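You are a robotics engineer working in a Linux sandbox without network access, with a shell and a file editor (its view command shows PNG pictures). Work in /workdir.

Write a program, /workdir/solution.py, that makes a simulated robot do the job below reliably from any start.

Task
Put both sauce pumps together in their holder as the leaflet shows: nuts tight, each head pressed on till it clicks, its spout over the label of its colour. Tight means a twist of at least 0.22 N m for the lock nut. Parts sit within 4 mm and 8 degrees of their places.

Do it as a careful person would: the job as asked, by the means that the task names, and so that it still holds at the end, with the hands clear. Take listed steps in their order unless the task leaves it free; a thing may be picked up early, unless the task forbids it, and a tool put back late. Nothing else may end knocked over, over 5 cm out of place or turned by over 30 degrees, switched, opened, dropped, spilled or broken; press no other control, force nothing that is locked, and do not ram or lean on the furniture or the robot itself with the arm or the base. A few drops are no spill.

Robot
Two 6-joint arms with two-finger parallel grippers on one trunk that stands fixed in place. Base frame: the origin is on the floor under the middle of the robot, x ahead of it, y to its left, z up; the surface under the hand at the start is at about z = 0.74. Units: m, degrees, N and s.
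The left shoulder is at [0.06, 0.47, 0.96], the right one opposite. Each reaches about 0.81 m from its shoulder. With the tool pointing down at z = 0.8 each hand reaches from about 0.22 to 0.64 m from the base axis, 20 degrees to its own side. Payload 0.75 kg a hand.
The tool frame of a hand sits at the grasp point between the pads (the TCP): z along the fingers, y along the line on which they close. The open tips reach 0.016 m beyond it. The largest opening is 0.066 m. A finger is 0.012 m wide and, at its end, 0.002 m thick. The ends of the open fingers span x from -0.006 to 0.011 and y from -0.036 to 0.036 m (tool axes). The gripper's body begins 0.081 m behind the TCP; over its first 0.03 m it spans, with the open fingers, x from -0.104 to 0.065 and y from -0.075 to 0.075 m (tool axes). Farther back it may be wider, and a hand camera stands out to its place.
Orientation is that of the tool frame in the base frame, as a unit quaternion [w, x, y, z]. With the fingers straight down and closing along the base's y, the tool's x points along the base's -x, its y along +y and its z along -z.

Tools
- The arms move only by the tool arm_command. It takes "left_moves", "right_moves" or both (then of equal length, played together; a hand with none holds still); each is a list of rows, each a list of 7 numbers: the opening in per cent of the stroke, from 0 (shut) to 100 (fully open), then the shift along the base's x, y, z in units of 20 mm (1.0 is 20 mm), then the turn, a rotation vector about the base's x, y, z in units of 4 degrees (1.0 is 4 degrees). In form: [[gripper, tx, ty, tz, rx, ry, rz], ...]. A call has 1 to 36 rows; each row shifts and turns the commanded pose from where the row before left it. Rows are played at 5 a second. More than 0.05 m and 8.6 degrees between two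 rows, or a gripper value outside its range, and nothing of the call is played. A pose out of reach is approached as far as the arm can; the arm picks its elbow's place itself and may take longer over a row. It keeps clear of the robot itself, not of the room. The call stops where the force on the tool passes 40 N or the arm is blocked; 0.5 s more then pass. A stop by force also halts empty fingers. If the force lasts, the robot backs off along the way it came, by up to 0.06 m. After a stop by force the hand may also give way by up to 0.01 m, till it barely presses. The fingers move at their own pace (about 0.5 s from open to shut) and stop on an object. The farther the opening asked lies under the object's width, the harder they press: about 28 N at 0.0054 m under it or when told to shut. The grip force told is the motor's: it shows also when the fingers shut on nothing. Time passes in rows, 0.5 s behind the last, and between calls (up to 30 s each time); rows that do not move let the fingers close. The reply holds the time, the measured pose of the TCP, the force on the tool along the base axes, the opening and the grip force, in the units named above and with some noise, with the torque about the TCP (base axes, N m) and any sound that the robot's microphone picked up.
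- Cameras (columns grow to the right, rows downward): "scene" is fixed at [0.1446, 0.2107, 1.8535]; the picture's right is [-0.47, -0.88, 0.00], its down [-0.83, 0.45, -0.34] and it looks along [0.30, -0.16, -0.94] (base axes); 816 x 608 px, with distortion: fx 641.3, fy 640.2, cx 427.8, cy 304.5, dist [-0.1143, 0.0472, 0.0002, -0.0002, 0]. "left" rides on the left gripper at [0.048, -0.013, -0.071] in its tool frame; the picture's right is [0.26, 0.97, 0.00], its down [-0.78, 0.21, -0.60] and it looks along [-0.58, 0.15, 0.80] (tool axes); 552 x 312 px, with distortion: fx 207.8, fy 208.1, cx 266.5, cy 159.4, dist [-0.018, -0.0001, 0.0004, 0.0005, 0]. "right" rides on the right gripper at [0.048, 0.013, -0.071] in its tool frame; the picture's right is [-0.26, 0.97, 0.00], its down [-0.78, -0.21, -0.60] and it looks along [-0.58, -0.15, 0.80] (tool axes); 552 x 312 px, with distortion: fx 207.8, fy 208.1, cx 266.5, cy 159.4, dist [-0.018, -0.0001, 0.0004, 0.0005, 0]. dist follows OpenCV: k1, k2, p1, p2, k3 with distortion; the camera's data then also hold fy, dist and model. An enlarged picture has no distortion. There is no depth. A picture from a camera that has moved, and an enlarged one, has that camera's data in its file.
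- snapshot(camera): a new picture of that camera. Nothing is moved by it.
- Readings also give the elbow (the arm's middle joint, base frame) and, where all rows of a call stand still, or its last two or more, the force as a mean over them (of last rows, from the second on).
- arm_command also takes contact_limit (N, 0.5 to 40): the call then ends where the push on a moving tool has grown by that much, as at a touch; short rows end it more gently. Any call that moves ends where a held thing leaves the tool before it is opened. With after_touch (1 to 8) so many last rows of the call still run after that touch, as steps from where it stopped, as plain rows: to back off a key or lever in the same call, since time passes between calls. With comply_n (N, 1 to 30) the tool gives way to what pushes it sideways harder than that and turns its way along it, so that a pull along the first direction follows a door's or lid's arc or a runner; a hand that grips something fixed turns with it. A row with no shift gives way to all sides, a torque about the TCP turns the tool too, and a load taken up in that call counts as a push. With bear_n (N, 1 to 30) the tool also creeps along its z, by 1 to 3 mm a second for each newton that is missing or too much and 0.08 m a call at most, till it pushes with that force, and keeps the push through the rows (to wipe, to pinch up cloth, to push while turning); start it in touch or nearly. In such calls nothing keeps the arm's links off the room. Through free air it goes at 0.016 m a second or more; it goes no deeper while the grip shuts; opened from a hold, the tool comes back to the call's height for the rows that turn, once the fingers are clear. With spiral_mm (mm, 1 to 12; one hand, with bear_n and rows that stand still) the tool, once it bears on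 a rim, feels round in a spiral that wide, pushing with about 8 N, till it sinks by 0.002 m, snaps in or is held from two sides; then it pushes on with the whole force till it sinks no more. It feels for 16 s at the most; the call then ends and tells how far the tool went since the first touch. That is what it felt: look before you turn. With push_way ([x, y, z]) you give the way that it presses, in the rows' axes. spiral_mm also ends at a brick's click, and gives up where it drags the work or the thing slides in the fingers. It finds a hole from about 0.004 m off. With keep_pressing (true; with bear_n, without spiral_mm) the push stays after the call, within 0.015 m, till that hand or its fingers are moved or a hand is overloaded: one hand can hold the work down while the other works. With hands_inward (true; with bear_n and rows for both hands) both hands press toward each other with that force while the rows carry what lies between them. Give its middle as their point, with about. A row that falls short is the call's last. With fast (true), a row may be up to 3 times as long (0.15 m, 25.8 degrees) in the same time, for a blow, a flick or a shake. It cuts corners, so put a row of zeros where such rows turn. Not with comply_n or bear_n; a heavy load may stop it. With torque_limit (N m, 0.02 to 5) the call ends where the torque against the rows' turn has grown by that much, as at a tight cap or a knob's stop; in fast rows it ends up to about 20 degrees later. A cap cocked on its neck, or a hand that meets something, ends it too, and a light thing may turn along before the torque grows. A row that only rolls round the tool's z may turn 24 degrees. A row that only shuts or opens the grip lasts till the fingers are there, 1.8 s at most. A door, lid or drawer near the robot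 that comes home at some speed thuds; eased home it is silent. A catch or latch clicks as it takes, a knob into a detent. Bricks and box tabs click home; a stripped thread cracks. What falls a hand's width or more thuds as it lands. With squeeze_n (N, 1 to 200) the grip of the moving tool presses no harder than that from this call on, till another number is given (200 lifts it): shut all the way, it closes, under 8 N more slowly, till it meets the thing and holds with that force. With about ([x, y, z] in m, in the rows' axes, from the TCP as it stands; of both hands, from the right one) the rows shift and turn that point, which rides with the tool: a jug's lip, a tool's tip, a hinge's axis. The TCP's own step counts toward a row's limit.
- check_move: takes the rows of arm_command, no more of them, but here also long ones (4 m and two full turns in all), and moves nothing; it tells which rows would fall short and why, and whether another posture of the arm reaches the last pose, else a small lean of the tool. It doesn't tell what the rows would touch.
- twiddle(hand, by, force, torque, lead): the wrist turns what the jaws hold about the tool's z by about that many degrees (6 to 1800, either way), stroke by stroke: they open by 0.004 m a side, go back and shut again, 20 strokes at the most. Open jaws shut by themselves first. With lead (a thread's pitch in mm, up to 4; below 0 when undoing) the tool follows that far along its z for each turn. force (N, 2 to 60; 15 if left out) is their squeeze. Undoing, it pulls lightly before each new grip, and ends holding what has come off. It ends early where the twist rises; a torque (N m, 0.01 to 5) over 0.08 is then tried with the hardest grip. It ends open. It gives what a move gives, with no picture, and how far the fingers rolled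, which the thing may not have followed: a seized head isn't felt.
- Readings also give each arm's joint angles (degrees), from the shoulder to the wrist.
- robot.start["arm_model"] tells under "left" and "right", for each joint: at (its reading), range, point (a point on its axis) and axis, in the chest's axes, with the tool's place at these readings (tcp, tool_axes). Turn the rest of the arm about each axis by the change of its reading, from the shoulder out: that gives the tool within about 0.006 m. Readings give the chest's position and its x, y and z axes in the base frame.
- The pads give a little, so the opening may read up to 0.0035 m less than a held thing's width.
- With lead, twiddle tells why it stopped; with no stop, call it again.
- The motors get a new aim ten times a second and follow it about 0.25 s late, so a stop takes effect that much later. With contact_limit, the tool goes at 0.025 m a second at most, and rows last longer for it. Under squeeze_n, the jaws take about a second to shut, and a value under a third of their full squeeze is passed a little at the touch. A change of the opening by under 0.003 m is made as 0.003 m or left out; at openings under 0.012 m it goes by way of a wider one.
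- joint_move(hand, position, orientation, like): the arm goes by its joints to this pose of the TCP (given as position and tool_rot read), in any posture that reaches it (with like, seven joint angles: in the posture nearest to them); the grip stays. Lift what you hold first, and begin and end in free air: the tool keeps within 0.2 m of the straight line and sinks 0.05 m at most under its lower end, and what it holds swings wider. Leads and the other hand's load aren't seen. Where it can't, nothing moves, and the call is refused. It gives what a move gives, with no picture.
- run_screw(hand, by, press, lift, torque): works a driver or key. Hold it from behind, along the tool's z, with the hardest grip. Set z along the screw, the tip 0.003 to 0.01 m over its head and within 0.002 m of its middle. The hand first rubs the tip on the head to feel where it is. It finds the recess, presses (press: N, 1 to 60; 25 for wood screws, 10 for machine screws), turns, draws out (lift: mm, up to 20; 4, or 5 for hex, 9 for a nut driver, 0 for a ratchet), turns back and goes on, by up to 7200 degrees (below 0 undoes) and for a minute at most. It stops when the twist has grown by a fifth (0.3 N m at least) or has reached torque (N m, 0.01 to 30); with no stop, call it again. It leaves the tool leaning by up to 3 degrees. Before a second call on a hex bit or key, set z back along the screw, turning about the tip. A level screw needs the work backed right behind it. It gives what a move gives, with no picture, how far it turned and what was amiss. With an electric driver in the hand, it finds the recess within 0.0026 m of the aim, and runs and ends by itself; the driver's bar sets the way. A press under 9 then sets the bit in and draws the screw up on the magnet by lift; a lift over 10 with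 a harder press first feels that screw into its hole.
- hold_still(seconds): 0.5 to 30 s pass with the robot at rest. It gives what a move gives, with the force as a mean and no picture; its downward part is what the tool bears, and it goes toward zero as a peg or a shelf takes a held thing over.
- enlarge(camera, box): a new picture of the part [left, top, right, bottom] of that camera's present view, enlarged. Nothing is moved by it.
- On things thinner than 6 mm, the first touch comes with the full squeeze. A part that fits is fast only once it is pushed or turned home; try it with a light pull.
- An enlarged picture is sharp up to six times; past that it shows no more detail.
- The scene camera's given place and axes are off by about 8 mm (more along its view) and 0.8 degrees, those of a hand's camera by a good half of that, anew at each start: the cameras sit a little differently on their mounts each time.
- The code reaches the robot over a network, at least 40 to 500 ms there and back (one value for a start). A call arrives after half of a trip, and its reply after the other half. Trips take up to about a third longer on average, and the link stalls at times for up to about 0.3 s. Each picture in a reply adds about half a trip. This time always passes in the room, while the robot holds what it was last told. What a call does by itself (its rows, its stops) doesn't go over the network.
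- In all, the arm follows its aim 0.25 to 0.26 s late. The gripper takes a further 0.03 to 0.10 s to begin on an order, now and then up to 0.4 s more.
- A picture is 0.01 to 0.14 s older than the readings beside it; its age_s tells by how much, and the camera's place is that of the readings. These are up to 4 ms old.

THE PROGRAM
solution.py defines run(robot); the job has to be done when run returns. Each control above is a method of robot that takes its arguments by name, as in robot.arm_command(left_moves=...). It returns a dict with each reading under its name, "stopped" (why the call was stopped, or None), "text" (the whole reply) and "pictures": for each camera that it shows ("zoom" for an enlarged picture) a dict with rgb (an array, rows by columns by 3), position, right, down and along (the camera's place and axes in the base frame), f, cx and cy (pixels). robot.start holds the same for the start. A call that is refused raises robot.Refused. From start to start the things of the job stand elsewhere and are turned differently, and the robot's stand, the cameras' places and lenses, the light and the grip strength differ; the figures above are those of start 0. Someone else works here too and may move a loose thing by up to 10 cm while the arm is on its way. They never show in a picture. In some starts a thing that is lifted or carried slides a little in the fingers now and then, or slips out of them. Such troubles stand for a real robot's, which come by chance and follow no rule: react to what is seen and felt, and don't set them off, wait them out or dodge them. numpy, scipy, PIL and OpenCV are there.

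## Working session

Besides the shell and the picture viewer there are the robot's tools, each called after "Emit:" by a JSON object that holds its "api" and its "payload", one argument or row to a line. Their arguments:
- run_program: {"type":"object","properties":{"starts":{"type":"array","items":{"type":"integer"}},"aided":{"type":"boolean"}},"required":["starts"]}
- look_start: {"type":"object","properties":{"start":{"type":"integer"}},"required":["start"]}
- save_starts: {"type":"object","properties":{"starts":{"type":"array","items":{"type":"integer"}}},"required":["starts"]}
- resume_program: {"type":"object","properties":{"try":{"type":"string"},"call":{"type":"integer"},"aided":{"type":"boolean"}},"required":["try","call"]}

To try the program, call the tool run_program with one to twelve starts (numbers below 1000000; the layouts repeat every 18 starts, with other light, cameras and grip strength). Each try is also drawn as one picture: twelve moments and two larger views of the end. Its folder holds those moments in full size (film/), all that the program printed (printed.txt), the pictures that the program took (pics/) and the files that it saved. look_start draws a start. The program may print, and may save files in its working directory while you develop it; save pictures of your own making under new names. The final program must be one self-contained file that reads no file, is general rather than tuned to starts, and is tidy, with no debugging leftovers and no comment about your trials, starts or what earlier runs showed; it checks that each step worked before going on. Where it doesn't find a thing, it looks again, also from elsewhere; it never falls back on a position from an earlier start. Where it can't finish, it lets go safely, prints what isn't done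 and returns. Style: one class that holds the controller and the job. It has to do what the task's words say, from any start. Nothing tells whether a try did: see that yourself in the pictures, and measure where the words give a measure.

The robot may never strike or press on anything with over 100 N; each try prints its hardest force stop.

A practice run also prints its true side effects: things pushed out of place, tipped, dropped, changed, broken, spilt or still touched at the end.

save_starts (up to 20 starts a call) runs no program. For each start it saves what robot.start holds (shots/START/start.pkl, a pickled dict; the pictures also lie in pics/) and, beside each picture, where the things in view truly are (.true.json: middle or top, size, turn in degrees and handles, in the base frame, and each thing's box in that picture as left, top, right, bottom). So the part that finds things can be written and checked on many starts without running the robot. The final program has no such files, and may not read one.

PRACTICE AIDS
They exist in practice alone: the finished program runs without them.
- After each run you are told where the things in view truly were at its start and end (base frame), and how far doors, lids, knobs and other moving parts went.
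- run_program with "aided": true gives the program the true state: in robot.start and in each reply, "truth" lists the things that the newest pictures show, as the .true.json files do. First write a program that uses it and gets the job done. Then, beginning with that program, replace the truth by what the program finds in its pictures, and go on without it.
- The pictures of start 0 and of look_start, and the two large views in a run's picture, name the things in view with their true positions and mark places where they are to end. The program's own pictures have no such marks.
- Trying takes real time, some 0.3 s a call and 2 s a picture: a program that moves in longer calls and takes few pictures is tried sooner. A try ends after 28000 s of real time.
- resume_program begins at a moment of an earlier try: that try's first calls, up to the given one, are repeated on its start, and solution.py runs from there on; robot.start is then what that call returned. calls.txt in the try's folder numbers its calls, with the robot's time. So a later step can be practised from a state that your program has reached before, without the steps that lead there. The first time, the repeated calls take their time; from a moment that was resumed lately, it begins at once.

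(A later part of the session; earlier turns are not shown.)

```bash
cd /workdir && ls && wc -l src/*.py old/solution_036.py && cat mk.sh ap.sh && cat src/a_geom.py src/b_shapes.py
```

```text
ap.sh
core.py
dims.py
ed.py
ends.py
fa.py
fb.pkl
fb.py
fc.py
fd.py
fe.pkl
fe.py
ff.py
fg.py
fh.py
fi.py
fin.py
job.py
kin.py
lib0.py
lint.py
m.sh
meas.py
mk.sh
mock.py
mont.py
old
pics
runs
s0.pkl
s21.pkl
shapes.py
shots
solution.py
src
start0
t1.py
t10.py
t11.py
t12.py
t13.py
t14.py
t15.py
t16.py
t17.py
t2.py
t3.py
t4.py
t5.py
t6.py
t7.py
t8.py
t9.py
v
vis.py
   189 src/a_geom.py
   264 src/b_shapes.py
    38 src/bn.py
   239 src/c_vision.py
   504 src/d_ctl.py
   105 src/dev.py
    25 src/dr.py
   788 src/e2_job.py
   161 src/e_job.py
     4 src/f_run.py
    28 src/fr.py
    14 src/pb.py
    12 src/probe.py
     5 src/sv.py
     7 src/x.py
  1901 old/solution_036.py
  4284 total
#!/bin/bash
cd /workdir
if [ "$1" = final ]; then python3 fin.py
else cat src/a_geom.py src/b_shapes.py src/c_vision.py src/d_ctl.py src/e_job.py src/e2_job.py src/dev.py > core.py; cat core.py src/${1:-x}.py > solution.py; fi
python3 -c "import ast;ast.parse(open('solution.py').read())"
#!/bin/bash
cd /workdir; python3 -c "
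import sys; sys.path.insert(0,'/workdir'); exec(open('/tmp/e1.py').read())" && ./mk.sh $1
"""Put two sauce pumps together in their holder.

The hand cameras fit edge models of the parts. One Kalman filter holds the parts' poses together
with what is wrong in the arms' readings and in the cameras' mounts. The left hand sets in jars
and covers, the right hand everything else; a part that has fallen over goes from hand to hand.
Lengths are in metres and angles in radians.
"""
from functools import lru_cache
from itertools import groupby, product
from types import SimpleNamespace as Record

import cv2
import numpy as np
from scipy.linalg import block_diag
from scipy.spatial.distance import cdist
from scipy.spatial.transform import Rotation

DEG = np.pi / 180
UP, UPRIGHT = np.array([0., 0., 1.]), np.eye(4)
JOINTS = [0, 1, 3, 4, 5, 6]
STIFFNESS, DROOP = np.array([43, 265, 255, 10.4, 37, 10.4]), .57
TABLE, TRAY = .74, .745
SEEN, CONFIRMED = .6, .7


# ---------------------------------------------------------------- geometry

def turn(vector):
    return Rotation.from_rotvec(vector).as_matrix()


def pose(p=(0, 0, 0), R=None, yaw=0.):
    T = np.eye(4)
    T[:3, :3] = turn(UP * yaw) if R is None else R
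    T[:3, 3] = p
    return T


def inv(T):
    return pose(-T[:3, :3].T @ T[:3, 3], T[:3, :3].T)


def apply(T, P):
    return np.asarray(P, float) @ T[:3, :3].T + T[:3, 3]


def norm(v):
    return np.linalg.norm(v, axis=-1)


def unit(v):
    return v / np.maximum(norm(v), 1e-12)[..., None]


def wrap(angle, period=2 * np.pi):
    return (angle + period / 2) % period - period / 2


def heading(angle):
    return np.stack([np.cos(angle), np.sin(angle), 0 * angle], -1)


def bearing(v):
    return np.arctan2(v[1], v[0])


def lean(T):
    """How far the frame's z is from upright."""
    return np.arccos(np.clip(T[2, 2], -1, 1))


def raised(T, height):
    return pose(UP * height) @ T


def backed(G, distance):
    """The tool pose G drawn back along its fingers."""
    return G @ pose(UP * -distance)


def small(step):
    """The motion made of the shift step[:3] and the turn step[3:]."""
    return pose(step[:3], turn(step[3:]))


def about(pivot, step):
    """The same, turning about pivot."""
    return pose(pivot) @ small(step) @ pose(-pivot)


def gap(T, F):
    """The shift and turn that take the frame F to T."""
    return np.r_[T[:3, 3] - F[:3, 3], Rotation.from_matrix(T[:3, :3] @ F[:3, :3].T).as_rotvec()]


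def between(A, B, s):
    return about(A[:3, 3], s * gap(B, A)) @ A


def lever(T, pivot):
    """Takes a small motion in the frame T to the same motion in base axes about pivot."""
    R = T[:3, :3]
    return np.block([[R, np.cross(R.T, pivot - T[:3, 3]).T], [np.zeros((3, 3)), R]])


def aimed(point, yaw, tilt, depth=0.):
    """The tool pose that points down, tilted toward yaw, with point that far beyond its TCP."""
    R = turn(UP * yaw) @ turn([0, np.pi - tilt, 0])
    return pose(np.asarray(point, float) - depth * R[:, 2], R)


def facing(G):
    """The yaw of such a tool pose."""
    return bearing(G[:3, 1]) - np.pi / 2


def eased(n):
    """n steps up to 1, short at both ends."""
    s = np.arange(1, n + 1) / n
    return s * s * (3 - 2 * s)


def widened(points, margin):
    return (points[:, None] + margin * np.r_[np.eye(3), -np.eye(3)]).reshape(-1, 3)


def best(options):
    """Of pairs of a cost and a choice, the cheapest choice."""
    return min(options, key=lambda option: option[0])[1]


# ---------------------------------------------------------------- the arms

def chain(arm, q):
    """The tool pose at the joint angles q, with a point on each joint's axis and the axes."""
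    M, points, axes = np.eye(4), [], []
    for point, axis, R in zip(arm.points, arm.axes, turn(arm.axes * (q - arm.rest)[:, None])):
        points.append(apply(M, point))
        axes.append(M[:3, :3] @ axis)
        M = M @ pose(point - R @ point, R)
    return M @ arm.tool, np.array(points), np.array(axes)


def jacobian(points, axes, pivot):
    return np.c_[np.cross(axes, pivot - points), axes].T


def solve(arm, T, q):
    """Joint angles near q that give the tool pose T."""
    for _ in range(20):
        F, points, axes = chain(arm, q)
        J, miss = jacobian(points, axes, F[:3, 3]), gap(T, F)
        if norm(miss) < 1e-6:
            break
        step = np.linalg.solve(J.T @ J + 1e-6 * np.eye(6), J.T @ miss)
        q = q + step / max(1, abs(step).max() / .3)
    return q


def loads(arm, q):
    """Roughly the torque of the arm's own weight on each joint."""
    T, points, axes = chain(arm, q)
    weights = ((points[1:3].mean(0), 8, 2), (points[[2, 4]].mean(0), 7, 4), (apply(T, [0, 0, -.11]), 9, 6))
    return sum(-w * jacobian(points, axes, at)[2] * (np.arange(6) < carriers) for at, w, carriers in weights)


def command(arm, q):
    """The pose to ask for so that the arm, drooping under its weight, gets to the joint angles q."""
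    return chain(arm, q - DROOP * loads(arm, q) / STIFFNESS)[0]


def friction(arm, q):
    """By how much the command has to lead each joint before it moves."""
    return (np.array([.19, .47, .37, .2, .3, .24]) + .051 * abs(loads(arm, q)) * (np.arange(6) == 1)) * DEG


def stretch(arm, T):
    """How far the wrist is from the shoulder at the tool pose T."""
    return norm(apply(T, [0, 0, -.2]) - arm.points[1])


def wrist_bend(arm, T):
    """The sines of how far the tool at T is bent down from the line of the forearm, and aside."""
    out = apply(T, [0, 0, -.2]) - arm.points[1]
    slope = np.arcsin(unit(out)[2]) - np.arccos(min(norm(out) / .606, 1))
    ahead = unit(out * [1, 1, 0])
    return np.array([ahead * np.sin(slope) - UP * np.cos(slope), np.cross(UP, ahead)]) @ T[:3, 2]


# ---------------------------------------------------------------- models of the parts
# A model is a list of pieces. Wires give edges: a sharp edge has no radius, a round rod shows two
# outlines. Solids hide what is behind them, bulk is only in the way. Spots have a known colour.

def wire(points, tangents, radius=0.):
    points = np.array(points, float)
    return [('wire', np.c_[points, unit(np.broadcast_to(tangents, points.shape)), np.full(len(points), radius)])]


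def line(a, b, radius=0., spacing=.006):
    a, b = np.array(a, float), np.array(b, float)
    n = max(2, int(norm(b - a) / spacing))
    return wire(a + np.outer((np.arange(n) + .5) / n, b - a), b - a, radius)


def frame(x, y0, y1, z, shift=0., spacing=.006, trim=0., radius=0.):
    corners = np.array([(shift - x, y0, z), (shift + x, y0, z), (shift + x, y1, z), (shift - x, y1, z)])
    sides = zip(corners, np.roll(corners, 1, 0))
    return sum((line(a + trim * unit(b - a), b - trim * unit(b - a), radius, spacing) for a, b in sides), [])


def square(half, z, shift=0., **options):
    return frame(half, -half, half, z, shift, **options)


def ring(radius, z, n=32):
    a = np.arange(n) * 2 * np.pi / n
    return wire(radius * heading(a) + UP * z, heading(a + np.pi / 2))


def block(x0, x1, y0, y1, z0, z1):
    return [('solid', np.c_[np.r_[np.eye(3), -np.eye(3)], [x1, y1, z1, -x0, -y0, -z0]])]


def rod(radius, z0, z1, spacing=.005):
    sides = np.c_[heading(np.arange(20) * np.pi / 10), np.full(20, .985 * radius)]
    outline = line(UP * z0, UP * z1, radius, spacing) if spacing else []
    return outline + [('solid', np.r_[sides, [[0, 0, 1, z1], [0, 0, -1, -z0]]])]


def spots(colour, radius, z, n=8):
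    return [(colour, radius * heading(np.arange(n) * 2 * np.pi / n) + UP * z)]


def bulk(pieces):
    return [('bulk', data) for _, data in pieces]


def model(pieces, period=0., big=False, sunk=0., rough=.00015, plain=1., wiry=False):
    """The part looks the same after a turn of period; one without a period is round.

    A stand on the tray may hide it up to the height sunk. Its edges are true to about rough,
    and the share plain of them can be made out. Of a wiry part only the outline counts."""
    def of(*kinds):
        return [data for kind, data in pieces if kind in kinds]
    wires = np.concatenate([np.zeros((0, 7)), *of('wire')])
    return Record(wires=wires, extent=norm(wires[:, :3]).max(initial=.016), solids=of('solid'), balls=of('ball'),
                  bulk=of('solid', 'bulk'), period=period, big=big, sunk=sunk, rough=rough, plain=plain, wiry=wiry,
                  spots=[piece for piece in pieces if piece[0] not in ('wire', 'solid', 'ball', 'bulk')])


def holder_model():
    pieces = frame(.122, -.0615, .0615, .095) + frame(.122, -.1155, -.0615, .012)
    pieces += frame(.122, -.1155, .0615, 0, spacing=.012) + block(-.122, .122, -.1155, .0615, 0, .012)
    pieces += block(-.122, .122, .047, .0615, 0, .095) + block(-.122, .122, -.0615, -.047, 0, .095)
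    pieces += block(-.013, .013, -.06, .06, 0, .095)
    for side in (-1, 1):
        pieces += square(.047, .095, .06 * side) + block(*sorted((.107 * side, .122 * side)), -.06, .06, 0, .095)
        for y in (-.0615, .0615):
            pieces += line((.122 * side, y, .012), (.122 * side, y, .095), 0, .008)
    return model(pieces, 2 * np.pi, big=True, rough=.0003)


def jar_model():
    pieces = square(.044, .1088, trim=.004, radius=.0013) + square(.0435, 0, trim=.005)
    pieces += block(-.047, .047, -.047, .047, .106, .1086)
    for corner in heading(np.arange(1, 8, 2) * np.pi / 4) * 2 ** .5:
        pieces += line(.0405 * corner + UP * .003, .0423 * corner + UP * .108, .003, .01)
    sides = np.c_[heading(np.arange(8) * np.pi / 4)[:, :2], [-.0164, -.0232] * 4, [.0435, .0603] * 4]
    pieces += [('solid', np.r_[sides, [[0, 0, 1, .108], [0, 0, -1, 0]]])]
    return model(pieces + spots('pale', .04, .11) + spots('pale', .04, .03), np.pi / 2, big=True, rough=.0003)


def cover_model():
    pieces = square(.0485, .012) + square(.0485, .0086) + block(-.0485, .0485, -.0485, .0485, .0086, .012)
    pieces += ring(.021, .03) + ring(.0176, .0307) + rod(.021, .012, .0303, .004) + block(-.041, .041, -.041, .041, 0, .01)
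    return model(pieces + spots('pale', .038, .012), np.pi / 2, big=True, rough=.0002)


def head_model(colour):
    pieces = ring(.0193, .014) + ring(.0193, .0235) + ring(.0155, .0278) + ring(.013, 0, 24) + ring(.0055, 0, 12)
    pieces += rod(.0193, .014, .0235, .003) + rod(.0155, .0235, .0278, 0) + rod(.013, 0, .014, .003)
    pieces += line((.023, 0, .0188), (.066, 0, .017), .0049, .003) + line((.0805, 0, .012), (.0835, 0, .004), .0049, .003)
    pieces += spots(colour, .012, .027) + [(colour, np.linspace((.025, 0, .018), (.075, 0, .016), 8))]
    return model(pieces + bulk(block(0, .088, -.005, .005, .002, .024)), 2 * np.pi)


@lru_cache
def spring_model(phase, held=False):
    """A spring as seen from near by, its wire beginning at the bearing phase.

    It stands over a peg or, when held, bends so that only its lowest turns are of use."""
    def point(t):
        return .0111 * heading(phase + 2 * np.pi * t) + UP * np.clip(.0075 * t - .00375, .0006, .059)[:, None]
    t = (np.arange(48 if held else 108) + .5) / 12
    pieces = wire(point(t), point(t + .01) - point(t), .00095) + ([] if held else rod(.009, 0, .025, 0))
    return model(pieces + bulk(rod(.012, 0, .06, 0)) + MODELS['spring'].spots, rough=.0002, plain=.87)


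def finger_lines(width, side):
    """Corners of a finger's tip and the ways its four edges run back from there, in the tool frame."""
    tip = np.array([[-2.45, 0, 18.3], [7.35, 0, 18.3], [7.35, 2.4, 18.3], [-2.45, 2.4, 18.3]]) / 1000
    back = np.array([[-.358, .097, -1], [.193, .097, -1], [.193, .437, -1], [-.358, .437, -1]])
    return (tip + [0, width / 2, 0]) * [1, side, 1], back * [1, side, 1]


def finger_hulls(width):
    """Corners of the convex pieces that make up the fingers."""
    hulls = []
    for side in (-1, 1):
        tip, back = finger_lines(width, side)
        knuckle = [(x, side * (width / 2 + y), z) for x, z in ((.0195, -.034), (.021, -.058)) for y in (.008, .036)]
        hulls += [np.r_[tip, tip + .075 * back], np.r_[knuckle, tip + .045 * back, tip + .075 * back]]
    return hulls


def fingers_model(width):
    pieces = []
    for side in (-1, 1):
        tip, back = finger_lines(width, side)
        pieces += line(tip[0], tip[1], 0, .0012)
        for i in (0, 2):
            pieces += line(tip[i] + .002 * back[i], tip[i] + .04 * back[i], 0, .002)
    return model(pieces)


MODELS = {
    'holder': holder_model(),
    'jar': jar_model(),
    'cover': cover_model(),
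    'barrel': model(ring(.0205, .126) + ring(.0205, .117) + ring(.0125, .1257)
                    + rod(.016, .005, .117, .008) + rod(.013, 0, .005, 0) + rod(.0205, .117, .126, .003)
                    + spots('pale', .0175, .126) + spots('black', .004, .126), sunk=.016),
    'ball': model([('ball', (.008, .008))] + spots('orange', .003, .01) + bulk(rod(.008, 0, .016, 0))),
    'spring': model(ring(.012, .0595, 24) + ring(.012, .0005, 24) + rod(.012, .001, .059, .003)
                    + spots('pale', .009, .04) + spots('pale', .009, .02), rough=.0004, wiry=True),
    'plunger': model(ring(.0125, .017, 20) + ring(.005, .1, 10) + rod(.0125, 0, .017, .004) + rod(.005, .017, .1)
                     + spots('pale', .009, .017) + [('pale', np.linspace(UP * .02, UP * .1, 8))], sunk=.01),
    'nut': model(ring(.0257, .025) + ring(.0057, .025, 12) + ring(.026, 0) + ring(.0215, 0) + rod(.026, 0, .025, .004)
                 + spots('black', .018, .025)),
    'collar': model(ring(.011, .0134, 24) + ring(.011, 0, 24) + ring(.0054, .0132, 12) + rod(.011, 0, .0134, .003)
                    + spots('green', .008, .014)),
    'red head': head_model('red'),
    'yellow head': head_model('yellow'),
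}
LABELS = {x: np.array([(x + dx, -.062, z) for dx in np.linspace(-.03, .03, 7) for z in (.055, .065, .075)]) for x in (-.06, .06)}
DRIP_TRAY = model(frame(.122, -.1155, -.0615, .012) + line((-.122, -.1155, 0), (.122, -.1155, 0)))


def overturned(roll, pitch, middle, height):
    """The pose of a part that has turned over by so many degrees and has the middle of its axis at that height."""
    return pose(UP * height, turn([0, pitch * DEG, 0]) @ turn([roll * DEG, 0, 0])) @ pose(UP * -middle)


def rests(kind):
    """The poses in which a part may come to rest on the worktop."""
    head = ((180, 3, .019, .0095), (90, 10, .019, .0193), (-90, 10, .019, .0193))
    falls = {'barrel': ((0, 87.7, .063, .0183), (0, -87.7, .063, .0183)),
             'spring': ((0, 90, .03, .012),),
             'plunger': ((0, 95.2, .05, .0095), (0, -95.2, .05, .0095)),
             'nut': ((180, 0, .0125, .0125), (0, 90, .0125, .026), (0, -90, .0125, .026)),
             'collar': ((0, 90, .0067, .011),),
             'red head': head, 'yellow head': head}
    return [UPRIGHT, raised(UPRIGHT, .003), *(overturned(*fall) for fall in falls.get(kind, ()))]


@lru_cache
def hand_points(width):
    """Points on the outside of a hand, in its tool frame."""
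    points = []
    for side in (-1, 1):
        tip, back = finger_lines(width, side)
        for s in (0, .008, .016, .025, .035, .05, .065, .08):
            corners = tip + s * back
            points += [corners, (corners + np.roll(corners, 1, 0)) / 2]
    body = np.meshgrid(np.linspace(-.104, .04, 8), np.linspace(-.075, .075, 9), [-.081, -.11, -.15])
    camera = np.meshgrid([.045, .066], [-.023, 0, .023], [-.068, -.09])
    return np.concatenate(points + [np.stack(grid, -1).reshape(-1, 3) for grid in (body, camera)])


def hand_clearance(G, width, F, other_width):
    """How near hands at G and F come to each other, less a margin that grows toward their wrists."""
    P, Q = hand_points(width), hand_points(other_width)
    return (cdist(apply(G, P), apply(F, Q)) - .12 * (.04 - P[:, 2:] - Q[:, 2])).min()


def shape_points(shape):
    return outline(shape, np.array([1., 0, 0]))[0]


def clearance(P, bodies):
    """Roughly how near the points come to the bodies, up to 0.05."""
    least = .05
    for shape, T in bodies:
        near = apply(inv(T), P[norm(P - T[:3, 3]) < shape.extent + .05])
        for planes in shape.bulk if len(near) else ():
            least = (near @ planes[:, :3].T - planes[:, 3]).max(1).min(initial=least)
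    return least


def outline(shape, eye):
    """Points and tangents of the model's edges as seen from eye, all in its own frame."""
    P, D, r = shape.wires[:, :3], shape.wires[:, 3:6], shape.wires[:, 6:]
    for radius, z in shape.balls:
        view = unit(eye - UP * z)
        flat = unit(np.cross(view, [.3, .5, .1]))
        a = np.arange(16)[:, None] * np.pi / 16
        P, D = np.tile(UP * z, (16, 1)), flat * np.cos(a) + np.cross(view, flat) * np.sin(a)
        r = np.full((16, 1), radius)
    toward = eye - P - ((eye - P) * D).sum(1, keepdims=True) * D
    k = np.minimum(r / np.maximum(norm(toward), 1e-6)[:, None], 1)
    middle, aside = P + r * k * unit(toward), r * np.sqrt(1 - k * k) * np.cross(D, unit(toward))
    thick = r[:, 0] > 0
    return np.r_[middle + aside, (middle - aside)[thick]], np.r_[D, D[thick]]


def hidden(shape, P, eye):
    """Which points lie behind the model's solids, all in its own frame."""
    covered = np.zeros(len(P), bool)
    for planes in shape.solids:
        a, b = (X @ planes[:, :3].T - planes[:, 3] + .0004 for X in (P, eye))
        s = a / np.where(a == b, 1, a - b)
        enter, leave = np.where((a > 0) & (b <= 0), s, 0).max(1), np.where((a <= 0) & (b > 0), s, 1).min(1)
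        covered |= (enter < leave) & ~((a > 0) & (b > 0)).any(1)
    return covered


def unhidden(P, eye, bodies):
    keep = np.ones(len(P), bool)
    for shape, T in bodies:
        back = inv(T)
        keep[keep] = ~hidden(shape, apply(back, P[keep]), apply(back, eye))
    return keep


def in_the_way(shape, T, P, eye):
    """Whether the model at T hides any of the points."""
    ray = P.mean(0) - eye
    aside = T[:3, 3] - eye - ray * np.clip((T[:3, 3] - eye) @ ray / (ray @ ray), 0, 1)
    return norm(aside) < shape.extent + norm(P - P.mean(0)).max() and not unhidden(P, eye, [(shape, T)]).all()


def edges(shape, T, eye, others=(), floor=-1.):
    """The edges of the model at T that show from eye, above the height floor in its own frame."""
    own_eye = apply(inv(T), eye)
    P, D = outline(shape, own_eye)
    keep = P[:, 2] >= floor
    if shape.wiry:
        keep &= (P[:, 2] < P[:, 2].max()) | (((own_eye - P) * P)[:, :2].sum(1) < 0)
    P, D = apply(T, P[keep]), D[keep] @ T[:3, :3].T
    keep = unhidden(P, eye, [(shape, T), *others])
    return P[keep], D[keep]
```

```bash
cd /workdir && cat src/c_vision.py
```

```text
# ---------------------------------------------------------------- pictures
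# A view holds an undistorted picture, its lens, its camera's pose T and the pixels behind fingers.

def camera_pose(picture):
    axes = np.array([picture[key] for key in ('right', 'down', 'along')]).T
    return pose(picture['position'], Rotation.from_matrix(axes).as_matrix())


def new_view(picture):
    rgb = np.ascontiguousarray(picture['rgb'], np.float32)
    return Record(image=rgb, size=np.array(rgb.shape[1::-1]), f=picture['f'],
                  centre=np.array([picture['cx'], picture['cy']]) - .5, T=camera_pose(picture),
                  blind=bordered(np.zeros(rgb.shape[:2], np.uint8)), maps={})


def bordered(blind):
    return np.pad(blind[2:-2, 2:-2], 2, constant_values=1)


def project(view, P):
    c = (P - view.T[:3, 3]) @ view.T[:3, :3]
    return view.centre + view.f * c[..., :2] / np.maximum(c[..., 2:], 1e-4)


def pixels(view, uv):
    """Rows and columns of the pixels uv. What lies outside the picture falls on its blind border."""
    return tuple(np.clip(uv[..., i] + .5, 0, view.size[i] - 1).astype(int) for i in (1, 0))


def shows(view, uv):
    return view.blind[pixels(view, uv)] == 0


def across(view, P, D):
    """Directions in the picture at right angles to the edges."""
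    d = unit(project(view, P + 1e-4 * D) - project(view, P))
    return np.stack([d[..., 1], -d[..., 0]], -1)


def blank_out(view, corners, margin):
    """Mark the outline of a convex body as blind."""
    depth = apply(inv(view.T), corners)[:, 2]
    if depth.min() > .003:
        hull = cv2.convexHull(np.clip(project(view, corners), -2e4, 2e4).astype(np.int32))
        cv2.fillConvexPoly(view.blind, hull, 1)
        cv2.polylines(view.blind, [hull], True, 1, 3 + int(2 * margin * view.f / depth.max()))


def colour_map(view, name):
    """How well each pixel has the named colour, from 0 to 255."""
    if name not in view.maps:
        hue, rich, bright = cv2.split(cv2.cvtColor(view.image / 255, cv2.COLOR_RGB2HSV))
        dark = bright < .42 * np.percentile(bright[view.blind == 0], 70)
        bands = {'red': (-20, 11, .55), 'orange': (9, 32, .62), 'yellow': (33, 62, .6), 'green': (85, 170, .35),
                 'blue': (-170, -125, .3)}
        masks = {key: ((hue - low) % 360 < high - low) & (rich > least) & (bright > .12)
                 for key, (low, high, least) in bands.items()}
        masks['pale'] = ~np.any(list(masks.values()), 0) & ~dark
        masks['black'] = dark
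        view.maps.update({key: cv2.GaussianBlur(255 * mask.astype(np.uint8), (0, 0), 1) for key, mask in masks.items()})
    return view.maps[name]


def softened(view):
    """The view blurred till the wires of a distant spring run together."""
    return Record(**{**vars(view), 'image': cv2.GaussianBlur(view.image, (0, 0), 1.3), 'maps': {}})


def edge_maps(view, blur):
    """For each of 12 directions, how near each pixel is to an edge across that direction."""
    if blur not in view.maps:
        smooth = cv2.GaussianBlur(view.image, (0, 0), 1.)
        gx, gy = cv2.Sobel(smooth, -1, 1, 0) / 8, cv2.Sobel(smooth, -1, 0, 1) / 8
        xx, xy, yy = (gx * gx).sum(2), (gx * gy).sum(2), (gy * gy).sum(2)
        angle, size = .5 * np.arctan2(2 * xy, xx - yy), np.sqrt(xx + yy)
        x, y = np.meshgrid(*[np.arange(n, dtype=np.float32) for n in view.size])
        c, s = np.cos(angle), np.sin(angle)
        crest = (size >= cv2.remap(size, x + c, y + s, 1)) & (size >= cv2.remap(size, x - c, y - s, 1))
        crest &= view.blind == 0
        floor = 2.5 * np.percentile(size, 35) + .5
        maps = np.zeros((12, *size.shape), np.uint8)
        for k in range(12):
            along = crest & (np.abs(np.cos(angle - k * np.pi / 12)) > .965)
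            for level in (1, 2.5):
                far = cv2.distanceTransform((~(along & (size > level * floor))).astype(np.uint8), cv2.DIST_L2, 3)
                maps[k] += (127 * np.exp(-.5 * np.minimum(far / blur, 9) ** 2)).astype(np.uint8)
        view.maps[blur] = maps
    return view.maps[blur]


def agreement(view, uv, n, blur):
    """How well edges lie under the pixels uv, across the directions n, and which of these pixels show."""
    k = np.round(np.arctan2(n[..., 1], n[..., 0]) * 12 / np.pi).astype(int) % 12
    at = pixels(view, uv)
    seen = view.blind[at] == 0
    return edge_maps(view, blur)[(k, *at)] * seen / 254, seen


def crossings(view, uv, n, reach):
    """Offsets and weights of the edges met along the directions n through the pixels uv."""
    s = np.arange(-reach - 3, reach + 3.1, .5)
    t = np.stack([-n[:, 1], n[:, 0]], 1)
    profile = 0
    for side in (-1.5, -.5, .5, 1.5):
        at = ((uv + side * t)[:, None] + s[:, None] * n[:, None]).astype(np.float32)
        profile = profile + cv2.remap(view.image, at, None, cv2.INTER_LINEAR, borderMode=cv2.BORDER_REPLICATE) / 4
    x = np.arange(-5, 6)
    kernel = x * np.exp(-.5 * (x / 1.6) ** 2)
    slope = norm(cv2.filter2D(profile, -1, (2 * kernel / (kernel @ x))[None]))
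    a, b, c = slope[:, 4:-6], slope[:, 5:-5], slope[:, 6:-4]
    offset = s[5:-5] + .25 * np.clip((a - c) / np.minimum(a - 2 * b + c, -1e-6), -1, 1)
    floor = min(2.5 * np.percentile(slope, 25) + .5, 5.)
    weight = np.where((b >= a) & (b > c) & (b > floor), np.sqrt(b / (b + 8 * floor)), 0)
    return offset, weight * shows(view, uv[:, None] + s[5:-5, None] * n[:, None])


def flow(view, P, pivot):
    """How the pixels of the points P move with a shift and a turn about pivot."""
    c = apply(inv(view.T), P)
    g = np.concatenate([np.tile(np.eye(2), (len(P), 1, 1)), -c[:, :2, None] / c[:, 2:, None]], 2)
    g = view.f / c[:, 2:, None] * g @ view.T[:3, :3].T
    return np.concatenate([g, np.cross((P - pivot)[:, None], g)], 2)


def settle(view, trace, pivot, spread, step, widths):
    """Draw the edges given by trace(motion) onto those of the picture, beginning at step.

    spread is the covariance of the shift and turn about pivot before this picture."""
    prior = np.linalg.inv(spread)
    for width in widths:
        P, D = trace(about(pivot, step))
        keep = shows(view, project(view, P))
        if keep.sum() < 8:
            return None
        P, D = P[keep], D[keep]
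        n = across(view, P, D)
        J = np.einsum('ni,nij->nj', n, flow(view, P, pivot + step[:3]))
        offset, weight = crossings(view, project(view, P), n, np.ceil(2.5 * width + 1))
        change, trust = np.zeros(6), min(1., 40 / len(J)) / width ** 2
        for _ in range(6):
            miss = offset - (J @ change)[:, None]
            w = weight * np.exp(-.5 * (miss / width) ** 2)
            w /= w.sum(1, keepdims=True) + .12
            H = trust * J.T * w.sum(1) @ J + prior
            change = change + np.linalg.solve(H, trust * J.T @ (w * miss).sum(1) - prior @ (step + change))
        step = step + change
    near = (weight * np.exp(-.5 * (miss / (1.2 * width)) ** 2)).max(1)
    return Record(step=step, spread=np.linalg.inv(H), count=len(J), support=np.minimum(near / .45, 1).mean(),
                  surprise=np.sqrt(step @ prior @ step))


def fit(view, trace, pivot, spread):
    """Try many placings within spread, settle the likeliest few and give the best of them."""
    P, D = trace(np.eye(4))
    keep = shows(view, project(view, P))
    if keep.sum() < 8:
        return None
    thin = slice(None, None, 1 + keep.sum() // 150)
    P, D = P[keep][thin], D[keep][thin]
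    uv, n, J = project(view, P), across(view, P, D), flow(view, P, pivot)
    root, chance = np.linalg.cholesky(spread), np.random.default_rng(0)
    blur = 2. if np.sqrt(((J @ root) ** 2).sum(2).mean()) < 8 else 4.
    draws = np.r_[np.zeros((1, 6)), 1.3 * chance.standard_normal((2500, 6))]
    for scatter in (.35, .12, 0):
        value, seen = agreement(view, uv + np.einsum('nij,kj->kni', J @ root, draws), n, blur)
        merit = (value + .25 * ~seen).mean(1) - .004 * (draws ** 2).sum(1)
        draws = draws[np.argsort(-merit)[:40]]
        if scatter:
            draws = np.r_[draws, np.repeat(draws, 20, 0) + scatter * chance.standard_normal((800, 6))]
    starts = []
    for step in draws @ root.T:
        if len(starts) < 3 and all(norm(J @ (step - other)).mean() > blur for other in starts):
            starts.append(step)
    results = [settle(view, trace, pivot, spread, step, (blur, 1.5, 1., .7)) for step in starts]
    return max(filter(None, results), key=lambda r: r.support - .004 * r.surprise ** 2, default=None)


def area_round(T):
    """The area into which a thing that stood at T may have been moved."""
    x, y = T[:2, 3]
    return x - .13, x + .13, y - .13, y + .13


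def scan(views, shape, area, z, others=(), rest=UPRIGHT):
    """Poses in area (x0, x1, y0, y1) where the model, resting that way, suits the views, best first."""
    views = [softened(view) for view in views] if shape.wiry else views
    spacing, blur = (.005, 4.) if shape.big else (.002, 2.)
    yaws = np.arange(0, (shape.period or DEG) if abs(rest[2, 2]) > .5 else 2 * np.pi, 7.5 * DEG)
    if rest is not UPRIGHT:
        rest = pose(apply(rest, shape.spots[0][1].mean(0)) * [-1, -1, 0]) @ rest
    side = 26 * spacing
    tile = np.arange(spacing - side, side, 2 * spacing) / 2
    tile = np.stack(np.meshgrid(tile, tile, [0.]), -1).reshape(-1, 3)
    found = np.zeros((0, 5))
    for x in np.arange(area[0], area[1], side) + side / 2:
        for y in np.arange(area[2], area[3], side) + side / 2:
            middle = np.array([x, y, z])
            near = [view for view in views if shows(view, project(view, middle + tile[::45] + UP * .02)).mean() > .3]
            near = sorted(near, key=lambda view: norm(view.T[:3, 3] - middle))[:5]
            shifts = tile[tinted(near, shape.spots[:1], pose(middle) @ rest, tile) > .45]
            if near and len(shifts):
                merits = np.array([matched(near, shape, T, shifts, others, blur) * tinted(near, shape.spots, T, shifts) ** .5
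                                   for T in (pose(middle, yaw=yaw) @ rest for yaw in yaws)])
                found = np.r_[found, np.c_[merits.max(0), middle + shifts, yaws[merits.argmax(0)]]]
    guesses = []
    while len(found) and len(guesses) < 10:
        merit, *place, yaw = found[found[:, 0].argmax()]
        guesses.append((merit, pose(place, yaw=yaw) @ rest))
        found = found[norm(found[:, 1:4] - place) > 8 * spacing]
    return guesses


def tinted(views, patches, T, shifts=np.zeros((1, 3))):
    """For each shift of the model, the share of its spots that have their colour in the views."""
    good, count = np.zeros(len(shifts)) + 1e-9, 0
    for view in views:
        for colour, points in patches:
            uv = project(view, apply(T, points) + shifts[:, None])
            seen = shows(view, uv)
            good, count = good + (colour_map(view, colour)[pixels(view, uv)] * seen).sum(1) / 255, count + seen.sum(1)
    return good / (count + 1) if patches else good + 1


def matched(views, shape, T, shifts=np.zeros((1, 3)), others=(), blur=2., unseen=0.):
    """For each shift of the model, the share of its edges that the views bear out."""
    good, count = np.zeros(len(shifts)), 0
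    for view in views:
        P, D = edges(shape, T, view.T[:3, 3], others, shape.sunk - 1e-6)
        thin = slice(None, None, 1 + len(P) // 80)
        P, D = P[thin], D[thin]
        if len(P):
            value, seen = agreement(view, project(view, P + shifts[:, None]), across(view, P, D), blur)
            good, count = good + value.sum(1) / len(P), count + seen.mean(1)
    return (good + .3 * unseen) / (count + .3)


def on_tray(views, shape, T):
    """Whether the model at T plainly stands on a tray: the trays are blue."""
    return tinted(views, spots('blue', .058 if shape.big else .037, 0, 16), T)[0] > .45
```

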